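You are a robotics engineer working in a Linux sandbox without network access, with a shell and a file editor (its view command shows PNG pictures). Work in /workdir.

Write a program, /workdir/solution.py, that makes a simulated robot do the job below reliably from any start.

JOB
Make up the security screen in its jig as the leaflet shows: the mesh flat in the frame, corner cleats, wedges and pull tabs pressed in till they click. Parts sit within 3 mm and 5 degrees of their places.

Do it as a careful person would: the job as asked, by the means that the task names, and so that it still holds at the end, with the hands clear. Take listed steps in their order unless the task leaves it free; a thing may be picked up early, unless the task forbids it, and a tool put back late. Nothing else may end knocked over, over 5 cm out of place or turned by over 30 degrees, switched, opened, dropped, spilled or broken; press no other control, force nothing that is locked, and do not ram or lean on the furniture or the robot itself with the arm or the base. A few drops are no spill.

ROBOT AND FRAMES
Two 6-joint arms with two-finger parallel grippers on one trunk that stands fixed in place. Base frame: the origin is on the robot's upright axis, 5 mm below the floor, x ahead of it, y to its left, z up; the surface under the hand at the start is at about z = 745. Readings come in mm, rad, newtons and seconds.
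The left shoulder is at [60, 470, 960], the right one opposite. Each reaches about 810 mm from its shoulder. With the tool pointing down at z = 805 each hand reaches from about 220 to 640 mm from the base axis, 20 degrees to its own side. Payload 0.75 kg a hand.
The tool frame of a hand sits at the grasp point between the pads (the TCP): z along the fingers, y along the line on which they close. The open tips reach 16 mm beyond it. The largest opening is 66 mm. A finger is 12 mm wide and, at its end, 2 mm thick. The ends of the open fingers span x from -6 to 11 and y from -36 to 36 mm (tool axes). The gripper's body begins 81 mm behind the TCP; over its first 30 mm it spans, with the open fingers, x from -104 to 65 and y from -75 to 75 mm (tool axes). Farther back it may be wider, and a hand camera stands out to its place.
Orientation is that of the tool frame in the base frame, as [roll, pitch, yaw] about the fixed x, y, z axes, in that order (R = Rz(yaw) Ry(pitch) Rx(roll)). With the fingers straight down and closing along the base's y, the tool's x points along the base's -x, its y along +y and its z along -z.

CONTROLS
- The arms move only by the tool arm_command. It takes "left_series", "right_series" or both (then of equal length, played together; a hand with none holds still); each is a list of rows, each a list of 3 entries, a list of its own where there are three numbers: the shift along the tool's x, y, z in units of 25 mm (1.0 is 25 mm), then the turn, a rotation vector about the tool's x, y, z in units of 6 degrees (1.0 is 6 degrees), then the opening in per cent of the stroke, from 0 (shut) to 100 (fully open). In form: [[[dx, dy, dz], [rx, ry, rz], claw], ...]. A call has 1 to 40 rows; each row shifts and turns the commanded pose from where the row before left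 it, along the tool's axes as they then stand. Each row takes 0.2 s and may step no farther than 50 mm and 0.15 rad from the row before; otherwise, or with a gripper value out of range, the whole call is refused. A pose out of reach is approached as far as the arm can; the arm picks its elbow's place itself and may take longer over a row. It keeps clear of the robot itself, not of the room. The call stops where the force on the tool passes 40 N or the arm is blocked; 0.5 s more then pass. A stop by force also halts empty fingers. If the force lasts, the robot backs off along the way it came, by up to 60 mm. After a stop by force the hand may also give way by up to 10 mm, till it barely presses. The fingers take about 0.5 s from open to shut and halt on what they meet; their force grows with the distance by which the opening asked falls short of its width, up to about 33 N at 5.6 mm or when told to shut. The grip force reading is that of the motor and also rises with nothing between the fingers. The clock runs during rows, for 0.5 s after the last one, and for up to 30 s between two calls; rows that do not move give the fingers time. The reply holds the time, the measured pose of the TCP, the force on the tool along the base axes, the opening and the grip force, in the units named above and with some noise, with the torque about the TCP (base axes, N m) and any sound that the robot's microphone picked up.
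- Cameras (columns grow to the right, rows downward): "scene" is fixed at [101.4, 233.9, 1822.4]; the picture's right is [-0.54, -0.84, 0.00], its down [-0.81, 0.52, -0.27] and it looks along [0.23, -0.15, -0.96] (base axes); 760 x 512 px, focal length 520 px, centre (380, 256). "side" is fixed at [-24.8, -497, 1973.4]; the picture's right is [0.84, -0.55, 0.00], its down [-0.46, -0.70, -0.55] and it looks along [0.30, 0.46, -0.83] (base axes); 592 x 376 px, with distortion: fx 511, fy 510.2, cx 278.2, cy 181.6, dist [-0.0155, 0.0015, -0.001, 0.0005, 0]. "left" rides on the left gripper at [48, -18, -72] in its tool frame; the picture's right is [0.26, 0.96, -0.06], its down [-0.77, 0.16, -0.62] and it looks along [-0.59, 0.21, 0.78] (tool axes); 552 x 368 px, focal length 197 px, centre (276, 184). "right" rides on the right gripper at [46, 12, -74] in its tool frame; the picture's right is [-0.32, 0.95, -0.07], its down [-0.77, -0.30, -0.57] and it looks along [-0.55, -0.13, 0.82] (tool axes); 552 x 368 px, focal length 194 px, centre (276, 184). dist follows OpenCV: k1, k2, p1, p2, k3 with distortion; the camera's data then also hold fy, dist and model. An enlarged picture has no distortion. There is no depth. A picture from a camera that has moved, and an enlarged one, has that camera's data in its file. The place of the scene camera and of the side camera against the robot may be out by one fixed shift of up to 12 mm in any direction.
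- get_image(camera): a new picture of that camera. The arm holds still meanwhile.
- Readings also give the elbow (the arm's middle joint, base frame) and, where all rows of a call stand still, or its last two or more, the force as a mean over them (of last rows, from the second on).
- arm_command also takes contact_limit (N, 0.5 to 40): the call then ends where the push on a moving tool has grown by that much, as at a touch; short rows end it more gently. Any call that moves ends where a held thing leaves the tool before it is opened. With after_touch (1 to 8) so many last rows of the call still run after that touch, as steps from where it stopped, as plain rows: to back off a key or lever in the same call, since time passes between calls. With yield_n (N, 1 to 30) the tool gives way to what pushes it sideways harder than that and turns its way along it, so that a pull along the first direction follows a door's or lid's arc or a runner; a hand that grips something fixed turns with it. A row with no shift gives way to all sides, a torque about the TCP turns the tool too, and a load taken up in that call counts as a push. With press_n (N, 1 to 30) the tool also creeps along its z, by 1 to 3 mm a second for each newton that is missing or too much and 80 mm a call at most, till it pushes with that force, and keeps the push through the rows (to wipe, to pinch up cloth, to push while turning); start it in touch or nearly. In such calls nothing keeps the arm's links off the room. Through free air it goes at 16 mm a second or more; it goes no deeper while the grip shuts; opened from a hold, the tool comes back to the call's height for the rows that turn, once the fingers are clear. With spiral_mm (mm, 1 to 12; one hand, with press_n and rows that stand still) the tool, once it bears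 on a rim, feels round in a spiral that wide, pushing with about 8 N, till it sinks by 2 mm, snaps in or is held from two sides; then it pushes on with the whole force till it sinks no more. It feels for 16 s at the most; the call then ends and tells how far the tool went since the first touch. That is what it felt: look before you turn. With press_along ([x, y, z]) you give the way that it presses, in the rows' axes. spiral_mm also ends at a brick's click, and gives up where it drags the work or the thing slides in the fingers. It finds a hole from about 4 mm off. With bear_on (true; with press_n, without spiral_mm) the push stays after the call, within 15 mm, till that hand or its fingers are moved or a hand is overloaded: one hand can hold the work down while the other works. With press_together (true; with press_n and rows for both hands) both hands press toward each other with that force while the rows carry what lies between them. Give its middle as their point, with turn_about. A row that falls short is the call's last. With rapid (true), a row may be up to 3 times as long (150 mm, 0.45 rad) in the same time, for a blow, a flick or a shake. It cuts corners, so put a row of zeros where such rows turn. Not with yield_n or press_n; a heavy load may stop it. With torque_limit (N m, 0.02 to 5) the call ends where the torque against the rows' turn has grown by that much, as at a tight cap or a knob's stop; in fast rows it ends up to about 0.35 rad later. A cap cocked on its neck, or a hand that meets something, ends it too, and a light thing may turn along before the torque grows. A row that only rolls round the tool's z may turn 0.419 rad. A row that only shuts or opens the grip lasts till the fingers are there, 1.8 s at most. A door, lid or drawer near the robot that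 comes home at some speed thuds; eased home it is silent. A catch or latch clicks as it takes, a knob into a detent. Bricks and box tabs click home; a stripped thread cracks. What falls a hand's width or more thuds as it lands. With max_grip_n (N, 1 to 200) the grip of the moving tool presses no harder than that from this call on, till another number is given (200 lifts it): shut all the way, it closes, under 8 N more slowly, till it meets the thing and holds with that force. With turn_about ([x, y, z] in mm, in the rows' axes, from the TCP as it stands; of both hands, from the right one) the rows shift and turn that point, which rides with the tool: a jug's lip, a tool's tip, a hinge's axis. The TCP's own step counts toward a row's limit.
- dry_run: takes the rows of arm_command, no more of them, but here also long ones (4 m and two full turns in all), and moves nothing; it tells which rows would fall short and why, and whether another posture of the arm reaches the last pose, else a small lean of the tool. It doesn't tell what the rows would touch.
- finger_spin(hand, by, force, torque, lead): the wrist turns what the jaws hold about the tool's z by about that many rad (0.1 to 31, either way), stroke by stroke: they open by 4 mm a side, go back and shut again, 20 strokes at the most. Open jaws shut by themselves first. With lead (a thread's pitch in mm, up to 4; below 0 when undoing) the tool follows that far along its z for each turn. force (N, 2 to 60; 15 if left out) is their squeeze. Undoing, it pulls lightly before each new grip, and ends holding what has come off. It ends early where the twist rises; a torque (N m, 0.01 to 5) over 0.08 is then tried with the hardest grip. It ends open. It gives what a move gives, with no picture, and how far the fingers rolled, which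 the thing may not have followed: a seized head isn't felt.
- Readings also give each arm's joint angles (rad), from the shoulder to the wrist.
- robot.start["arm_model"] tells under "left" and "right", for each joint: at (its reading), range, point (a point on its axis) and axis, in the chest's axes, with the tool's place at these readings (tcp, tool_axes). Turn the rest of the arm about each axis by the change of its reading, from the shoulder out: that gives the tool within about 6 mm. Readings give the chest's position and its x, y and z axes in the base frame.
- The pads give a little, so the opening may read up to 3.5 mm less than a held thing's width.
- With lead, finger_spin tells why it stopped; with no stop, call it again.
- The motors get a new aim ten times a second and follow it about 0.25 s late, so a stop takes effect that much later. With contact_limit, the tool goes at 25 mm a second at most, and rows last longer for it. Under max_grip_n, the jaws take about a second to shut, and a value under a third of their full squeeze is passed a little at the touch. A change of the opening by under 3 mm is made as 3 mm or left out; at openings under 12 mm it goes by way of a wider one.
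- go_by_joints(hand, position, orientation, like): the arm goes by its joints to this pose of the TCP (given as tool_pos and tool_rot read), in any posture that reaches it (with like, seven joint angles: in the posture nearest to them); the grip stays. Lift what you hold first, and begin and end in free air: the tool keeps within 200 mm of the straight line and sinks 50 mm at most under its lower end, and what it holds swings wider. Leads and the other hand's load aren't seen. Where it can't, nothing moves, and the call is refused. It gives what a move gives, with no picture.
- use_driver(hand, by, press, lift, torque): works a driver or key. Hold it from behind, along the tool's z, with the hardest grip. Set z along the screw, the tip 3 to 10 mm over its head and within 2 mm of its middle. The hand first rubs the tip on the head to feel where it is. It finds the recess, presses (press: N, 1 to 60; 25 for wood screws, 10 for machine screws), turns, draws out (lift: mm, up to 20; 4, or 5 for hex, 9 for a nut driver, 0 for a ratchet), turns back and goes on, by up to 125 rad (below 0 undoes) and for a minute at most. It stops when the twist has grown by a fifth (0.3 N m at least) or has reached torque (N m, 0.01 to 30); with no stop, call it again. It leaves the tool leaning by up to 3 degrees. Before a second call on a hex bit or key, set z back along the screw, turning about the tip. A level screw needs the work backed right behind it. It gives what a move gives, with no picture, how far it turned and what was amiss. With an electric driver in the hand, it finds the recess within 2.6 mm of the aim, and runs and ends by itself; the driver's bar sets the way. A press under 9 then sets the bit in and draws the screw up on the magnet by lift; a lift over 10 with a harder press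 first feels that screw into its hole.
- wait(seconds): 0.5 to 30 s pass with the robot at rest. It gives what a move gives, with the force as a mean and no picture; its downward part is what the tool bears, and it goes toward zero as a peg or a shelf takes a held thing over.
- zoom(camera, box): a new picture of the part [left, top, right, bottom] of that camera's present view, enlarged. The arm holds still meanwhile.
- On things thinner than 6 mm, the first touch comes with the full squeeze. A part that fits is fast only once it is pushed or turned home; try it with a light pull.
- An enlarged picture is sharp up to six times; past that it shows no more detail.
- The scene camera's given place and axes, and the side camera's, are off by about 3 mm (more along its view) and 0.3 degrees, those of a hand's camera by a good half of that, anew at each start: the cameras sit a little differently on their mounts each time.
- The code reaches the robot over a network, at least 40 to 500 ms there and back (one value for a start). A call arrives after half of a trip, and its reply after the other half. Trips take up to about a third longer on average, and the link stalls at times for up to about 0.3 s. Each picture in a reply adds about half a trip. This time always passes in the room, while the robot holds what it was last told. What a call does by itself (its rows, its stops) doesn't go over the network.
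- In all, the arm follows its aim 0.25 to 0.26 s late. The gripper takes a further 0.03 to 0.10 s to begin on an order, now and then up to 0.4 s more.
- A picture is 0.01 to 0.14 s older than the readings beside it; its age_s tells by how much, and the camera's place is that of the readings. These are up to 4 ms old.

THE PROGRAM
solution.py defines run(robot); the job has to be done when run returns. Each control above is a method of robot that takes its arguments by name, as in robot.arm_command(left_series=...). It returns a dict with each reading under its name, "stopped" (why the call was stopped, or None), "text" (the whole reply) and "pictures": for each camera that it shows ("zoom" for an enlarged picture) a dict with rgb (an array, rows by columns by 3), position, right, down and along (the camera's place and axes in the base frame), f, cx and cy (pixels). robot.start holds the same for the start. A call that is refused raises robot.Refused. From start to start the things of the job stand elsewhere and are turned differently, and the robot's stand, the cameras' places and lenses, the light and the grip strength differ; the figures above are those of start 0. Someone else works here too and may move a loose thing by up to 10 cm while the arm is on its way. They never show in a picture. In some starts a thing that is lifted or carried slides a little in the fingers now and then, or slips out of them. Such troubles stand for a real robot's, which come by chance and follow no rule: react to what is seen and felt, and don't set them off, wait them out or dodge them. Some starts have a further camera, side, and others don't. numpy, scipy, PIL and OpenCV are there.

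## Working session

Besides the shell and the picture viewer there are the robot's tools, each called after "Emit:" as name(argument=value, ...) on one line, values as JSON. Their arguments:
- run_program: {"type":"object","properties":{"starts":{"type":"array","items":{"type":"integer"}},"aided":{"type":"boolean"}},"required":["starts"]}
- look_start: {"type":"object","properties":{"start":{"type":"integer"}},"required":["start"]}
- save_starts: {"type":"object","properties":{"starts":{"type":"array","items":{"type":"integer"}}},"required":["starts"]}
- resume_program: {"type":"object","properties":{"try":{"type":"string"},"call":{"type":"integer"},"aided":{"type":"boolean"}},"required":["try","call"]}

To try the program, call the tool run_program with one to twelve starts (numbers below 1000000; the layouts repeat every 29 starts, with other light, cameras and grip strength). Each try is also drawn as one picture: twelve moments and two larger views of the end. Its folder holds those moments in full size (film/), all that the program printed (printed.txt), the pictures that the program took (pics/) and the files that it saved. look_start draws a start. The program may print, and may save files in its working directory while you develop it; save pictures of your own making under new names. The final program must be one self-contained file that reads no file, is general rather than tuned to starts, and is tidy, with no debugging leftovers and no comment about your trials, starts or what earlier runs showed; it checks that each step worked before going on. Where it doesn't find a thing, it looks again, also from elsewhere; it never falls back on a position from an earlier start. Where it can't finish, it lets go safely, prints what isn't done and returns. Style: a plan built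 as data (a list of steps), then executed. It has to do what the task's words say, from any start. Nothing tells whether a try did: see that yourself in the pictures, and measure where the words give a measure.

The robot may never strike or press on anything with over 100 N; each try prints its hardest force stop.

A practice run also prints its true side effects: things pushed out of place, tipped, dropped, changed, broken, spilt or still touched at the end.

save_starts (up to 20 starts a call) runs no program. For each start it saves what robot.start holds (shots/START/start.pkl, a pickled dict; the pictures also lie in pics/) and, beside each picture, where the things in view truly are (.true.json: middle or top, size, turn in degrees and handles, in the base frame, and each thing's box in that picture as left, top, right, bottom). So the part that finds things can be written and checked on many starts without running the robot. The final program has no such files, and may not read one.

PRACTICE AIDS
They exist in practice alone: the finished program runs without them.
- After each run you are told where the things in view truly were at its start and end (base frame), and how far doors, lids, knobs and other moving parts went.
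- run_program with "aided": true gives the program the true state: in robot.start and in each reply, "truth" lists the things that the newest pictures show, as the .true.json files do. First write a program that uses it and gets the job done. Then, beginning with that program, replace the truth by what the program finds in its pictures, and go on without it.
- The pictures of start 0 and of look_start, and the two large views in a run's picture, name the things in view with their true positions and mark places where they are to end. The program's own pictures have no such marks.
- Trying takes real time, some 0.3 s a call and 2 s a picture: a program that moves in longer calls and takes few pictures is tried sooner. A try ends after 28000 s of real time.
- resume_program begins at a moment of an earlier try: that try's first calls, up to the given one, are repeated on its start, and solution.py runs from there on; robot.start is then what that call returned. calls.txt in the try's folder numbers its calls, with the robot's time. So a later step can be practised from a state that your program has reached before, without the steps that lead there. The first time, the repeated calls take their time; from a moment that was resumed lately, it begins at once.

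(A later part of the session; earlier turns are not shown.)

```bash
cd /workdir && cat src/g_plan.py
```

```text
# ---------------------------------------------------------------- choosing grips, ways and resting places

# pose: of the tool in the part's frame; opening: before the fingers shut; depth: of the fingertips below the top.
Grip = namedtuple('Grip', 'pose width opening depth cost')
Hold = namedtuple('Hold', 'cost arm grip pose')
Move = namedtuple('Move', 'cost arm thing grip goal manner')
LEANS = (0, 10, -10, 20, -20, 28, -28, 35, -35, 41, -41, 46, -46)
RELEASE_ROOM, RELAY_COST = 7.0, 2.0
BITE, LOOSE, STEEP, SLOPE = 14.0, 17.0, 40 * DEG, 17 * DEG


def pinches(spots, width, depth, rolls=(0,), yaw=0.0, leans=LEANS, room=11.0, spare=0.0):
    """Grips across a part; a spot is the point between the fingertips, at their least height, with its cost."""
    grips = []
    for (*spot, cost), lean, roll, flip in itertools.product(spots, leans, rolls, (0, np.pi)):
        rise = max(width / 2 * np.sin(abs(roll) * DEG), spare) + 5 * np.sin(abs(lean) * DEG)
        pose = (shift(spot + rise * Z) @ turn(yaw * Z) @ turn(roll * DEG * X) @ turn(lean * DEG * Y)
                @ turn(flip * Z) @ DOWN @ shift(-TIP))
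        camera_low = max(0, -pose[2, 0])
        grips.append(Grip(pose, width, width + room, depth,
                          cost + (lean / 45) ** 2 + 2 * camera_low ** 2 + abs(roll) / 6))
    return grips


def spots_along(offsets, y, z, lever):
    return [(way * x, y, z, (x / lever) ** 2) for x in offsets for way in SIDES[:1 + bool(x)]]


@functools.lru_cache(maxsize=None)
def upright_grips(name, scale):
    """The grips on a part that stands as it does in the screen."""
    if 'bar' in name:
        offsets = scale * np.array((0, 20, 38, 52, 66) if 'long' in name else (0, 14, 30, 46))
        return pinches(spots_along(offsets, BAR_WIDTH / 2 * scale, 2.0, 42), BAR_WIDTH * scale, 12 * scale,
                       (0, 6, -6, 11, -11))
    rolls = (0, 7, -7, 14, -14)
    if 'wedge' in name:
        offsets = scale * np.array((0, 25, 50, 70, 90) if 'long' in name else (0, 22, 45))
        return pinches(spots_along(offsets, 0, 6.8 * scale, 70), 16 * scale, 8 * scale, rolls, spare=2.0)
    if name == 'cleat':
        spots = [(x * scale, 7.75 * scale, 7.6 * scale, ((x - 22) / 25) ** 2) for x in (25, 33, 41)]
        return [grip for legs, yaw in ((spots, 0), ([(y, x, z, cost) for x, y, z, cost in spots], np.pi / 2))
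                for grip in pinches(legs, 15 * scale, 8 * scale, rolls, yaw, spare=2.0)]
    return [grip for width, yaw, cost in ((7, 0, 0), (26, np.pi / 2, 0.3))
            for grip in pinches([(0, 0, 16 * scale, cost)], width * scale, 13 * scale, rolls, yaw)]


def toppled_grips(thing, scale):
    """For a thing that lies on another face: that face, grips to carry it, grips to roll it on, and the next face."""
    roll = np.arctan2(thing.pose[2, 1], thing.pose[2, 2]) / DEG
    if thing.kind.name == 'tab':
        faces, spots = (90, 0), [(0, -4.7 * scale, 1.5, 0)]
        sets = [pinches(spots, 26 * scale, 13 * scale, yaw=np.pi / 2, leans=leans, room=14)
                for leans in ((0, 15, -15, -30), (-33, -38, -42, -46))]
    elif 'wedge' in thing.kind.name:
        # The faces before and after, the width, and the tool's roll for rolling on.
        *faces, width, tilt = min(((49, 0, 17, 35), (90, 49, 15, 12), (180, 100, 16, 35)), key=lambda r: abs(r[0] - roll))
        spots = spots_along(scale * np.array((0, 25, 45)), 0, 1.8, 70)
        sets = [pinches(spots, width * scale, 15 * scale, (0, 8, -8)),
                pinches(spots, width * scale, 15 * scale, (tilt,), leans=LEANS[:5], room=7)]
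    else:
        faces, sets = (roll, 0), [[], []]
    before, after = rolled(*faces)
    frame = inv(lying(thing.kind.shape, before, 0, 0, 0, 0))
    return before, *([grip._replace(pose=frame @ grip.pose) for grip in grips] for grips in sets), after


def top_spots(kind):
    """Where the fingertips may press on a part, with the costs."""
    x, y, z = kind.shape.high
    if kind.name == 'cleat':
        return [(x * a, y * b, z, 0) for a, b in ((0.18, 0.18), (0.6, 0.16), (0.16, 0.6))]
    if kind.name == 'mesh':
        return [(a, b, z, (a * a + b * b) / 50 ** 2) for a in (0, 25, -25, 50, -50) for b in (0, 20, -20)]
    offsets = [0] if kind.name == 'tab' else x * np.array((0, 0.35, 0.7))
    return spots_along(offsets, kind.shape.middle[1], z, 70)


def touches(spots, opening=0.0):
    """Ways to set the lowest corners of the fingertips down on the spots."""
    grips = [grip for yaw in range(0, 180, 20) for grip in pinches(spots, 0.0, 0.0, yaw=yaw * DEG, room=opening)]
    return [grip._replace(pose=shift(5 * np.sign(grip.pose[2, 0].round(3)) * grip.pose[:3, 0] * (1, 1, 0)) @ grip.pose)
            for grip in grips]


def sheet_grips(shape):
    """Grips on the faces of the mesh, where it juts out farthest from its rest."""
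    (x, y, z), grips = shape.high, []
    spots = [(x, y * share, 180) for share in (0, 0.4, -0.4, 0.8, -0.8)] + [(x * way, y, 270) for way in (0.85, -0.85)]
    for (*spot, inward), swing, flip, way in itertools.product(spots, (0, 18, -18, 35, -35, 50, -50), SIDES, (0, np.pi)):
        pose = (turn(way * Z) @ shift(*spot, z / 2) @ turn((inward + swing) * DEG * Z) @ turn(np.pi / 2 * Y)
                @ turn(flip * np.pi / 2 * Z) @ shift(BITE * Z - TIP))
        if (np.abs(apply(pose, TIP)[:2]) < (x - 7, y - 7)).all():
            grips.append(Grip(pose, z, 2 * LOOSE, 0.0, (inv(pose)[0, 3] / 60) ** 2 + (swing / 70) ** 2))
    return grips


def sheet_path(body, grip, in_frame):
    """Tool poses from outside a lying sheet's edge to where the lower finger has tilted the sheet into the grip.

    The gripper is too broad to lie level this near the table, so it starts steeply and flattens as the edge rises.
    """
    flat = body.pose @ grip.pose
    edge, way = apply(flat, TIP - BITE * Z), unit(flat[:3, 2] * (1, 1, 0))
    beyond, axis = (corners_of(body) - edge) @ way, np.cross(Z, way)
    lever, lift = (beyond.max(), 13.0) if in_frame else (beyond.mean() + 45, 0.0)
    path = [shift((1 - share) * lift * Z) @ turn(share * SLOPE * axis, edge + lever * way)
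            @ turn((1 - share) * STEEP * axis, edge) @ shift((LOOSE - grip.width) / 2 * Z) @ flat
            for share in np.linspace(0, 1, 4)]
    return [shift(-28 * way) @ path[0], *path]


def sheet_views():
    """Tool poses from which the camera looks out over one half of the mesh."""
    return [Grip(turn(yaw * DEG * Z) @ shift(52, 0, 50) @ turn(DEG * np.array([roll, lean, 0])) @ DOWN,
                 0.0, Arm.STROKE, 0.0, ((yaw - 90) / 30) ** 2 + (roll / 25) ** 2 + (lean / 25) ** 2)
            for yaw in (90, 65, 115) for roll in LEANS[:7] for lean in LEANS[:7]]


def strain(arm, poses):
    """How awkward these tool poses are for the arm; infinite out of its reach."""
    joints = arm.calibration.joints(poses)
    room = np.ones((*joints.shape[:-1], 7))
    room[..., :6] = np.minimum(joints - JOINT_LOW, JOINT_HIGH - joints) / (0.4, 0.17, 0.45, 1.4, 0.25, 0.6)
    near = (room > 0.1).all(-1) & (poses[..., 0, 3] < 420)
    if near.any():
        room[near, 6] = (plinth_room(arm.side, joints[near]) - 3) / 20
    return np.where((room > 0.1).all(-1), 1.5 * (np.maximum(1 - room, 0) ** 2).sum(-1), np.inf)


def hand_fits(pose, opening, obstacles):
    """Whether the fingers and the gripper keep clear of the table and the obstacles."""
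    parts = ((Body(GRIPPER, pose), 6.0), (Body(finger_shape(round(opening)), pose), -1.0))
    return (all(corners_of(body)[:, 2].min() > TABLE_HEIGHT + least for body, least in parts)
            and all(gap(body, obstacles, 8.0) > least for body, least in parts))


def alike(kind, pose):
    """The poses that look the same as this one."""
    return [pose, pose @ HALF_TURN][:1 + kind.symmetric]


def cheapest(options):
    return min(filter(None, options), key=lambda option: option.cost, default=None)


def holds(arms, poses, grips, obstacles, room=1.0):
    """Yields the ways to hold a thing that has one of the poses, best first, with this much more opening."""
    found, table = [], np.array([grip.pose for grip in grips])
    for arm, pose in itertools.product(arms, poses) if grips else ():
        found += [Hold(cost + grip.cost, arm, grip, pose) for cost, grip in zip(strain(arm, pose @ table), grips)]
    for hold in sorted(found, key=lambda hold: hold.cost)[:400]:
        if hold.cost < np.inf and hand_fits(hold.pose @ hold.grip.pose, hold.grip.opening + room, obstacles):
            yield hold


def direct(bench, arm, thing, grips, seat):
    """The best move with which the arm takes the thing straight to its seat."""
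    obstacles = bench.bodies(thing)
    costs = strain(arm, thing.pose @ np.array([grip.pose for grip in grips]))
    grips = [grip._replace(cost=grip.cost + cost / 2) for grip, cost in zip(grips, costs) if cost < np.inf]
    return next((Move(cost, arm, thing, grip, goal, 'seat')
                 for cost, _, grip, goal in holds([arm], alike(thing.kind, seat), grips, obstacles, -4.0)
                 if hand_fits(thing.pose @ grip.pose, grip.opening + 1, obstacles)), None)


def relay(bench, arms, thing, grips, face, later):
    """The best move that lays the thing down on the face, such that one of the later holds can take it there."""
    obstacles = bench.bodies(thing)
    first = list(itertools.islice(holds(arms, [thing.pose], grips, obstacles), 240))
    first = first[:20] + first[20::5]
    places, crowding = bench.free_places(thing, face) if first and later else ([], [])
    if not len(places):
        return None
    costs = [np.array([hold.cost + strain(hold.arm, places @ hold.grip.pose) / 2 for hold in group])
             for group in (first, later)]
    bounds, best = crowding + costs[0].min(0) + costs[1].min(0), None

    def fitting(group, column, place):
        order = [k for k in np.argsort(column)[:8] if column[k] < np.inf]
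        return next(((column[k], group[k]) for k in order
                     if hand_fits(place @ group[k].grip.pose, group[k].grip.opening + 3, obstacles)), (np.inf, None))

    for k in np.argsort(bounds)[:600]:
        if bounds[k] + RELAY_COST + 0.2 > (best.cost if best else 1e9):
            break
        (cost, hold), (more, _) = (fitting(group, table[:, k], places[k]) for group, table in zip((first, later), costs))
        cost += more + crowding[k] + RELAY_COST
        if cost < (best.cost if best else np.inf):
            best = Move(cost, hold.arm, thing, hold.grip, places[k], 'relay')
    return best


def put_aside(bench, move):
    """A move that ends this one by laying its thing down wherever that is easy."""
    _, arm, thing, grip, *_ = move
    face = min(thing.kind.faces, key=lambda face: np.linalg.norm((face - arm.pose @ arm.load_in_tool)[2, :3]))
    places, crowding = bench.free_places(thing, face)
    costs = crowding + strain(arm, places @ inv(arm.load_in_tool)) if len(places) else []
    for k in np.argsort(costs)[:300]:
        if costs[k] < np.inf and hand_fits(places[k] @ inv(arm.load_in_tool), grip.opening, bench.bodies(thing)):
            return move._replace(goal=places[k])
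    raise Trouble(f'there is no room for the {thing.kind.name}')


def haul(bench, arms, thing, grips):
    """The best move that drags the thing by its top to where it is easier to take."""
    obstacles, shape = bench.bodies(thing), thing.kind.shape
    hold = next(holds(arms, [thing.pose], touches(top_spots(thing.kind)), obstacles), None)
    fixed = bench.bodies(*(other for other in bench.things if not other.seated and other.kind.name not in ('board', 'mesh')))
    moves = []
    for angle in range(0, 360, 30) if hold else ():
        way, cost = turn(angle * DEG * Z)[:3, 0], hold.cost + 2 * RELAY_COST
        for length in range(15, 100, 15):
            goal = shift(length * way) @ thing.pose
            if gap(Body(shape, shift(3 * Z) @ goal), fixed) < 2 or strain(hold.arm, goal @ hold.grip.pose) == np.inf:
                break
            cost += 0.1 + 4 * (gap(Body(shape, shift(3 * Z) @ goal), obstacles) < 2)
            if length % 30 == 0:
                later = next(holds([hold.arm], [goal], grips[::3], obstacles, 5.0), None)
                far = 15 + np.linalg.norm((goal[:3, 3] - SHOULDERS[hold.arm.side])[:2]) / 30
                moves.append(Move(cost + (later.cost if later else far), hold.arm, thing, hold.grip, goal, 'haul'))
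    return cheapest(moves)


def part_move(bench, arms, things, seat, shunned):
    """The best move that takes one of the things to the seat, or nearer to that; None if there is none."""
    def wary(grips):
        return [grip._replace(cost=grip.cost + sum(stride(grip.pose, bad) < 90 for bad in shunned)) for grip in grips]

    def options(thing):
        """Yields the thing's moves, the more roundabout ones later."""
        if thing.pose[2, 2] > 0.85:
            yield cheapest(direct(bench, arm, thing, grips, seat) for arm in arms)
            yield relay(bench, arms, thing, grips, np.eye(4), seating)
            yield haul(bench, arms, thing, grips)
            return
        thing.pose = max(alike(kind, thing.pose), key=lambda pose: pose[2, 1])
        face, carrying, rolling, next_face = toppled_grips(thing, bench.scale)
        last_roll = rolling and next_face[2, 2] > 0.9
        later = [Hold(grip.cost + RELAY_COST, arm, grip, None) for arm in arms for grip in rolling]
        yield cheapest(direct(bench, arm, thing, wary(rolling), seat) for arm in arms if last_roll)
        yield relay(bench, arms, thing, wary(rolling), next_face, seating if last_roll else later)
        yield None if moves else relay(bench, arms, thing, wary(carrying), face, later)

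    kind, moves = things[0].kind, []
    grips = wary(upright_grips(kind.name, bench.scale))
    seating = list(itertools.islice(holds(arms, alike(kind, seat), grips, bench.bodies(*things), -4.0), 120))
    seating = seating[:20] + seating[20::5]
    for detours, found in enumerate(zip(*map(options, things)), 1):
        moves += filter(None, found)
        if moves and seating and cheapest(moves).cost < seating[0].cost + detours * (RELAY_COST + 0.8):
            break
    return cheapest(moves)


def sheet_move(bench, arms, things, seat, shunned):
    """The best move that takes the mesh to its seat; None if there is none."""
    (thing,), found = things, []
    shape = thing.kind.shape
    for grip, goal in itertools.product(sheet_grips(shape), alike(thing.kind, seat)):
        paths = np.array([sheet_path(thing.body, grip, False), sheet_path(Body(shape, goal), grip, True)])
        cost = grip.cost + sum(stride(grip.pose, bad) < 90 for bad in shunned)
        found += [(Move(cost + strain(arm, paths.reshape(-1, 4, 4)).max(), arm, thing, grip, goal, 'spread'), paths)
                  for arm in arms]
    for move, paths in sorted(found, key=lambda pair: pair[0].cost):
        if move.cost < np.inf and all(hand_fits(pose, opening, bench.bodies(thing))
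                                      for path, opening in zip(paths, (2 * LOOSE, LOOSE)) for pose in path):
            return move
    return None


def viewpoint(arm, point, height):
    """A tool pose this high above the point from which the hand's camera sees it."""
    x, y = (point - SHOULDERS[arm.side])[:2]
    out = np.clip(np.hypot(x, y) + 20, 250, 600)
    return (shift(*SHOULDERS[arm.side][:2], point[2] + height) @ turn(np.arctan2(y, x) * Z) @ shift(out * X)
            @ turn(-max(out - 520, 0) / 400 * Y) @ DOWN)


def route(arm, goal, obstacles):
    """The lowest way through the air to above the goal, as legs for the arm."""
    carried = [Body(GRIPPER, np.eye(4)), Body(finger_shape(round(max(arm.width, arm.opening))), np.eye(4))]
    carried += [Body(arm.load.kind.shape, arm.load_in_tool)] if arm.load else []

    def lowest(pose):
        return min(apply(pose, corners_of(body))[:, 2].min() for body in carried) - TABLE_HEIGHT

    def room(pose):
        return min(lowest(pose) - 15, *(gap(Body(shape, pose @ place), obstacles) for shape, place in carried))

    trials = []
    for drawn_in, height in itertools.product((0, 0.25, 0.5), (55, 85, 130)):
        up, over = (arm.joints_for(shift(max(height - lowest(pose), 0) * Z) @ pose) for pose in (arm.pose, goal))
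        middle = np.clip((up + over) / 2 + drawn_in * np.array([0, -0.6, 1, 0, -0.4, 0]), JOINT_LOW, JOINT_HIGH)
        samples = np.vstack([np.linspace(up, middle, 8), np.linspace(middle, over, 8)[1:]])
        rooms = [plinth_room(arm.side, samples).min() + 10, *(room(arm.calibration.tool(joints)) for joints in samples)]
        trials.append((min(rooms), up, middle, over))
        if trials[-1][0] > 15:
            break
    _, up, middle, over = max(trials, key=lambda trial: trial[0])
    return [(up, Arm.BRISK), (middle, Arm.FAST), (over, Arm.FAST)]
```

```bash
cd /workdir && cat dev/dbg.py dev/rec.py; cat dev/env.py; cat tools/show.py tools/build.py tools/ed.py; cat /tmp/m5.py
```

```text
import pickle,os
np.set_printoptions(linewidth=200,suppress=True,precision=1)
def note(*a): LOG.append(('note',' '.join(str(x) for x in a)))
def tw(a,b,about=None):
    t=twist_between(a,b,about); return np.r_[t[:3],t[3:]/DEG]
_arr=Arm.arrive
def arrive(s,pose,*a,**k):
    _arr(s,pose,*a,**k); LOG.append(('move','arrive %s lag %s'%(tw(pose,s.pose),((joints_of(s.side,s.aim)-s.joints)*1000).round().astype(int))))
Arm.arrive=arrive
_gl=Arm.glide
def glide(s,step,*a,**k):
    p=shift(step)@s.pose; r=_gl(s,step,*a,**k); LOG.append(('move','glide %s err %s'%(step,tw(p,s.pose)))); return r
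Arm.glide=glide
def save_state(f):
    b=f.bench
    A=[({k:v for k,v in vars(a).items() if k not in('robot','calibration','load')},vars(a.calibration),a in f.parked,a in f.calibrated) for a in f.arms]
    T=[{**vars(t),'kind':t.kind.name} for t in b.things]
    LOG.append(('state',pickle.dumps((A,T,b.footprints,b.scale,{k:v.pose for k,v in b.fixtures.items()}))))
def load_state(f,blob):
    A,T,fp,s,F=pickle.loads(blob)
    b=f.bench; b.footprints=fp; b.scale=s; b.kinds=part_kinds(s)
    b.fixtures.update({k:Body({'jig':Shape(jig_solids(),s),'leaflet':Shape(leaflet_solids()),'rest':Shape(rest_solids())}[k],v) for k,v in F.items() if k in('jig','leaflet','rest')})
    b.things=[]
    for d in T:
        t=Thing(None,None,None); vars(t).update(d); t.kind=b.kinds[t.kind]; b.things.append(t)
    for a,(v,c,p,k) in zip(f.arms,A):
        vars(a).update(v); vars(a.calibration).update(c)
        if p: f.parked.add(a)
        if k: f.calibrated.add(a)
RESUME=[]; LAST=99
_co=Fitter.carry_out; _init=Fitter.__init__
def init(f,robot):
    _init(f,robot); f.skip=0
    if robot.start['time']>1:
        for run_ in RESUME:
            t=None
            for l in pickle.load(open('/workdir/runs/%s/log.pkl'%run_,'rb')):
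                if l[0]=='call' and isinstance(l[4],dict): t,n=l[4].get('time'),l[1]
                if l[0]=='state' and t and abs(t-robot.start['time'])<.15 and not f.skip: load_state(f,l[1]); f.skip=sum(t.seated for t in f.bench.things); robot.n=n
        assert f.skip,'no state'
def carry_out(f,step):
    k=[s.title for s in PLAN].index(step.title)
    if k<f.skip or k>LAST: return
    note('STEP',k,step.title); _co(f,step); save_state(f)
Fitter.carry_out=carry_out; Fitter.__init__=init
def logged(cls,name,fmt):
    old=getattr(cls,name)
    def new(s,*a,**k):
        try: r=old(s,*a,**k)
        except Trouble as e: note('  !',name,e); raise
        note('  ',name,fmt(s,r,*a)); return r
    setattr(cls,name,new)
def seat_of(f): return f.bench.jig@shift((f.bench.scale-1)*f.step.place[:3,3])@f.step.place
def off(f,t):
    g=nearest_alike(t,seat_of(f)); return tw(np.eye(4),inv(g)@t.pose,t.kind.shape.middle)
def gtxt(m): return '%s cost %.1f at %s z %s'%(m.arm.side,m.cost,apply(m.grip.pose,TIP),np.degrees(np.arcsin(m.grip.pose[:2,2])).round())
for n in ('seat','spread'): logged(Fitter,n,lambda f,r,m:'%s off %s click %s'%(gtxt(m),off(f,m.thing),m.thing.clicked))
for n in ('relay','haul'): logged(Fitter,n,lambda f,r,m:'%s to %s'%(gtxt(m),m.thing.middle))
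logged(Fitter,'pick',lambda f,r,m:'w %.1f in hand %s'%(m.arm.width,tw(np.eye(4),m.grip.pose@m.arm.load_in_tool,apply(m.grip.pose,TIP))))
logged(Fitter,'touch',lambda f,r,*a:'%.1f'%r)
logged(Fitter,'lower',lambda f,r,m,*a:'%s'%tw(np.eye(4),inv(m.goal)@m.arm.pose@m.arm.load_in_tool,m.thing.kind.shape.middle))
logged(Fitter,'inspect',lambda f,r,a,t:'%s'%off(f,t))
logged(Fitter,'watch_sheet',lambda f,r,t:'%s %s'%(off(f,t),np.array(misfit(t,seat_of(f)))))
logged(Fitter,'survey',lambda f,r:' '.join('%s%s%s'%(''.join(w[0] for w in t.kind.name.split()),t.middle.round().astype(int),'' if t.pose[2,2]>.95 else '/%d'%np.degrees(np.arccos(t.pose[2,2]))) for t in f.bench.things if not t.seated and t.kind.name==f.step.kind))
logged(Arm,'press',lambda a,r,F:'%s %s'%(F,r))
import pickle,traceback,time
_run=run; _match=match; LOG=[]
SHAPES={}; LASTPIC=[0]; _vi=View.__init__; _wo=View.woven
def vinit(s,*a,**k): _vi(s,*a,**k); s.n=LASTPIC[0]; s.wov=None
def woven(s,*a): v=_wo(s,*a); v.wov=a; return v
View.__init__=vinit; View.woven=woven; _si=Shape.__init__
def sinit(s,solids,scale=1.0): _si(s,solids,scale); s.key=len(SHAPES); SHAPES[s.key]=([tuple(x) for x in solids],scale)
Shape.__init__=sinit; LOG.append(('shapes',SHAPES))
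def match(sights,bodies,pivot,doubt):
    m=_match(sights,bodies,pivot,doubt); t=twist_between(np.eye(4),m.motion,pivot); B=lambda bs:[(b.shape.key,b.pose.astype('f4')) for b in bs]
    who=[f.name for f in traceback.extract_stack()[:-1] if f.name not in('new','<genexpr>')]
    LOG.append(('match','.'.join(who[-2:]),m.share,m.count,t,([(v.n,v.wov,v.pose.copy(),B(o)) for v,o in sights],B(bodies),np.array(pivot),doubt.copy()),m.score)); return m
class Rec:
    def __init__(s,r): s.r=r; s.start=r.start; s.Refused=r.Refused; s.n=0; LOG.append(('start',s.strip(r.start)))
    def strip(s,r):
        d=dict(r)
        if d.get('pictures'): d['pictures']={k:{a:(cv2.imencode('.png',np.asarray(b))[1] if a=='rgb' else b) for a,b in p.items()} for k,p in d['pictures'].items()}
        return d
    def __getattr__(s,name):
        def call(**k):
            if s.n>1300: raise SystemExit('call cap')
            s.n+=1; LASTPIC[0]=s.n; who=[f.name for f in traceback.extract_stack()[-7:-1]]
            try: r=getattr(s.r,name)(**k)
            except s.r.Refused as e: LOG.append(('call',s.n,name,k,str(e),who)); raise
            LOG.append(('call',s.n,name,k,s.strip(r),who)); return r
        return call
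def run(robot):
    try: _run(Rec(robot))
    finally: pickle.dump(LOG,open('log.pkl','wb'))
import sys,glob,pickle,time,os
os.environ.setdefault('OMP_NUM_THREADS','1');os.environ.setdefault('OPENBLAS_NUM_THREADS','1')
sys.path.insert(0,'/workdir/tools')
from common import loadpic,log8,S8,truth,Image
for f in sorted(glob.glob('/workdir/src/*.py')): exec(compile(open(f).read(),f,'exec'))
np.set_printoptions(linewidth=200,suppress=True,precision=2)
def overlay(view,bodies,others=(),g=0.7,im=None,col=(0,255,255)):
    if im is None: im=np.ascontiguousarray((255*(view.rgb/255.)**g).astype('uint8'))
    e=visible_edges(view,bodies,list(others))
    if len(e.points)==0: return im
    pl,ev=edge_peaks(view,e,3,2); ok=((abs(pl)<1.2*e.blur[:,None])&(ev>.3)).any(1)
    for u,o in zip(view.project(e.points)[0],ok): cv2.circle(im,(int(u[0]*16),int(u[1]*16)),12,col if o else (255,0,0),-1,cv2.LINE_AA,4)
    return im
def sheet(ims,cols=3,w=480,out='/tmp/a.png'):
    h=int(w*ims[0].shape[0]/ims[0].shape[1]); ims=[cv2.resize(i,(w,h),interpolation=cv2.INTER_AREA) for i in ims]
    while len(ims)%cols: ims.append(ims[0]*0)
    Image.fromarray(np.vstack([np.hstack(ims[k:k+cols]) for k in range(0,len(ims),cols)])).save(out)
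def label(im,t): cv2.putText(im,t,(4,16),0,.55,(0,0,0),3);cv2.putText(im,t,(4,16),0,.55,(255,255,0),1); return im
def readpose(s,h):
    T=shift(np.array(s[h+'_tool_pos'],float));T[:3,:3]=Rotation.from_euler('xyz',s[h+'_tool_rot']).as_matrix();return T
class FakeScene:
    def __init__(s,i):
        L=log8(i); s.L=L
        s.full=[l for l in L if l[0]=='pic' and l[2]=='full'][0]; s.truth=pickle.load(open('/workdir/dev/truth%d.pkl'%i,'rb')); s.full=s.full[4]
        T=[l[1]['rgb'].astype('f4') for l in L if l[0]=='tile']; F=cv2.resize(s.full['rgb'].astype('f4'),(2280,1536))
        for k in range(9):
            r=F[k//3*512:][:512,k%3*760:][:,:760]; T[k]=T[k]*np.median((r+1)/(T[k]+1))
        s.big=np.vstack([np.hstack(T[k:k+3]) for k in(0,3,6)]); s.n=0
    def get_image(s,camera): return {'pictures':{'scene':s.full}}
    def zoom(s,camera,box):
        s.n+=1; l,t,r,b=box; k=760/(r-l); p=dict(s.full); p.update(f=p['f']*k,cx=(p['cx']-l)*k,cy=(p['cy']-t)*k)
        M=np.array([[3/k,0,3*l+1.5/k-.5],[0,3/k,3*t+1.5/k-.5]])
        p['rgb']=np.clip(cv2.warpAffine(s.big,M,(760,512),flags=cv2.WARP_INVERSE_MAP|cv2.INTER_CUBIC),0,255).astype('u1')
        return {'pictures':{'zoom':p}}
def loadbench(i):
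    s,F,T=pickle.load(open('/workdir/dev/bench/bench%d.pkl'%i,'rb')); b=Bench(None); b.scale=s; b.kinds=part_kinds(s)
    b.fixtures.update({k:Body({'jig':Shape(jig_solids(),s),'leaflet':Shape(leaflet_solids()),'rest':Shape(rest_solids())}[k],v) for k,v in F.items() if k in('jig','leaflet','rest')})
    b.things=[Thing(b.kinds[n],p,doubt_of(1,1)) for n,p in T if abs(p[1,3])<590 or p[1,3]>0]; b.footprints=np.vstack([apply(p,s.corners) for s,p in [b.fixtures['jig']]+[t.body for t in b.things]]); return b
def topmap(b,extra=(),k=0.36):
    im=np.full((int(760*k),int(1400*k),3),235,'u1'); P=lambda p:np.c_[(700-p[:,1])*k,(900-p[:,0])*k].round().astype('i4')
    for s in SHOULDERS.values():
        for r in (590,700): cv2.circle(im,tuple(int(v) for v in P(s[None])[0]),int(r*k),(150,150,255),1,cv2.LINE_AA)
    for shape,pose in sorted([*b.bodies(),*extra],key=lambda o:o.pose[2,3]):
        cv2.fillConvexPoly(im,cv2.convexHull(P(apply(pose,shape.corners))),[int(c*.85) for c in shape.colours[0]],cv2.LINE_AA)
    return im
def loadlog(r): return pickle.load(open('/workdir/runs/%s/log.pkl'%r,'rb'))
def logpic(L,n):
    c=[l for l in L if l[0]=='call' and l[1]==n][0]; p=dict(list(c[4]['pictures'].values())[0]); p['rgb']=cv2.imdecode(p['rgb'],1); return p
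def picnums(L,a,b): return [l[1] for l in L if l[0]=='call' and a<=l[1]<=b and l[2] in('get_image','zoom') and isinstance(l[4],dict)]
def bright(p,g=.7): return np.ascontiguousarray((255*(p['rgb']/255.)**g).astype('u1'))
class Replay:
    def __init__(s,r):
        s.L=loadlog(r); s.S=[l[1] for l in s.L if l[0]=='shapes'][0]; s.cache={}; s.M=[]; n=0
        for l in s.L:
            if l[0]=='call': n=l[1]
            if l[0]=='match': s.M.append((n,l))
    def shape(s,k):
        if k not in s.cache: s.cache[k]=Shape([Solid(*x) for x in s.S[k][0]],s.S[k][1])
        return s.cache[k]
    def B(s,bs): return [Body(s.shape(k),p.astype(float)) for k,p in bs]
    def args(s,l):
        sights,bodies,pivot,doubt=l[5]; out=[]
        for n,w,pose,o in sights:
            v=View(logpic(s.L,n),pose); out.append((v.woven(*w) if w else v,s.B(o)))
        return out,s.B(bodies),pivot,doubt
    def pick(s,who,a=0,b=1e9): return [(n,l) for n,l in s.M if a<=n<=b and re.search(who,l[1])]
    def draw(s,n,l,again=False,k=0,filt=False):
        sights,bodies,pivot,doubt=s.args(l)
        if again: m=match(sights,bodies,pivot,doubt); M,sh=m.motion,m.share
        else: M,sh=twisted(np.eye(4),l[4],pivot),l[2]
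        v,o=sights[k]
        return label(overlay(v,[Body(b.shape,M@b.pose) for b in bodies],o,im=np.ascontiguousarray((v.smooth*1.5).clip(0,255).astype('u1')) if filt else None),'%d %s %.2f'%(n,l[1],sh))
import pickle,sys,numpy as np,glob
np.set_printoptions(linewidth=200,suppress=True,precision=1)
L=pickle.load(open(glob.glob('/workdir/runs/%s*/log.pkl'%sys.argv[1])[0] if '_' not in sys.argv[1] else '/workdir/runs/%s/log.pkl'%sys.argv[1],'rb')); a,b=(int(x) for x in (sys.argv[2:4] or (0,99999))); n=0; mode=sys.argv[4] if len(sys.argv)>4 else 'nm'
for l in L:
    if l[0]=='call': n=l[1]
    if not a<=n<=b: continue
    if l[0]=='note' and 'n' in mode or l[0]=='move' and 'v' in mode: print(n,l[1])
    if l[0]=='state' and 's' in mode: print(n,'state')
    if l[0]=='match' and 'm' in mode: print(n,'  ',l[1],'%.2f/%d'%l[2:4],np.r_[l[4][:3],np.degrees(l[4][3:])])
    if l[0]=='call':
        r=l[4]
        if isinstance(r,str): print(n,'REFUSED',l[2],r); continue
        extra=[t for t in r['text'].split('\n') if not t.startswith(('left_','right_','chest','time','stops so far','left joints allow','right joints allow'))] if l[2] in('arm_command','go_by_joints') else []
        if extra or r.get('stopped'): print(n,l[2],r.get('stopped'),extra)
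        if 'c' in mode and l[2]=='arm_command':
            h='left' if 'left_series' in l[3] else 'right'; print(n,'.'.join(l[5][-4:-1]),h[0],len(l[3][h+'_series']),r['time'],r[h+'_tool_pos'],'F',r[h+'_force'],'w',r[h+'_grip_width'])
import sys,glob
src=''.join(open(f).read() for f in sorted(glob.glob('/workdir/src/*.py')))
for f in sys.argv[1:]: src+='\n\n'+open(f).read()
compile(src,'solution.py','exec'); open('/workdir/solution.py','w').write(src); print(len(src.splitlines()),'lines')
def sub(f,a,b):
    f='/workdir/src/'+f if '/' not in f else f
    s=open(f).read(); assert s.count(a)==1,(f,s.count(a),a); open(f,'w').write(s.replace(a,b))
def between(f,a,b,new):
    f='/workdir/src/'+f if '/' not in f else f
    s=open(f).read(); assert s.count(a)==1,(f,s.count(a),a); i=s.index(a); j=s.index(b,i+1) if b else len(s); open(f,'w').write(s[:i]+new+s[j:])
exec(open('/workdir/dev/env.py').read())
rows=[]
for i,s,pose,pics,others,tr in pickle.load(open('/tmp/meshes.pkl','rb')):
    v=min(map(View,pics),key=lambda v:np.linalg.norm(v.project(pose[:3,3])[0]-v.size/2))
    def amp(frame,along,out,pitch):
        P=np.dstack([*np.meshgrid(along,out),np.full((len(out),len(along)),.5)])
        t=np.log(sample(v.rgb,v.project(apply(frame,P))[0])+20)
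        return np.linalg.norm(np.einsum('oac,a->oc',t-t.mean(1,keepdims=True),np.hanning(len(along))*np.exp(2j*np.pi*along/pitch)),axis=1)/len(along)*2
    ps=np.arange(2.4,3.4,.01); best=[ps[np.argmax([amp(pose@turn(k*np.pi/2*Z),np.arange(-40,40,.3),np.arange(-20,20,1.),p).mean() for p in ps])] for k in (0,1)]
    print(i,round(s,3),np.array(best),np.array(best)/s, v.focal/v.project(pose[:3,3])[1])
    ims=[]
    for side in range(4):
        L,reach=(90*s,60*s)[::SIDES[side%2]]; im=np.full((110,300,3),255,'u1'); cv2.line(im,(150,0),(150,110),(180,180,180))
        for c,col in zip((-.55,0,.55),((255,0,0),(0,160,0),(0,0,255))):
            a=amp(pose@turn(side*np.pi/2*Z),c*L+np.arange(-20,20,.3),reach+np.arange(-15,15,.1),best[0])
            cv2.polylines(im,[np.c_[np.arange(300),np.clip(-np.log10(a/.3)*40,0,109)].astype('i4')],False,col)
        ims.append(np.pad(im,((0,2),(0,2),(0,0))))
    rows.append(label(np.ascontiguousarray(np.hstack(ims)),str(i)))
Image.fromarray(np.vstack(rows)).save('/tmp/a.png')
```

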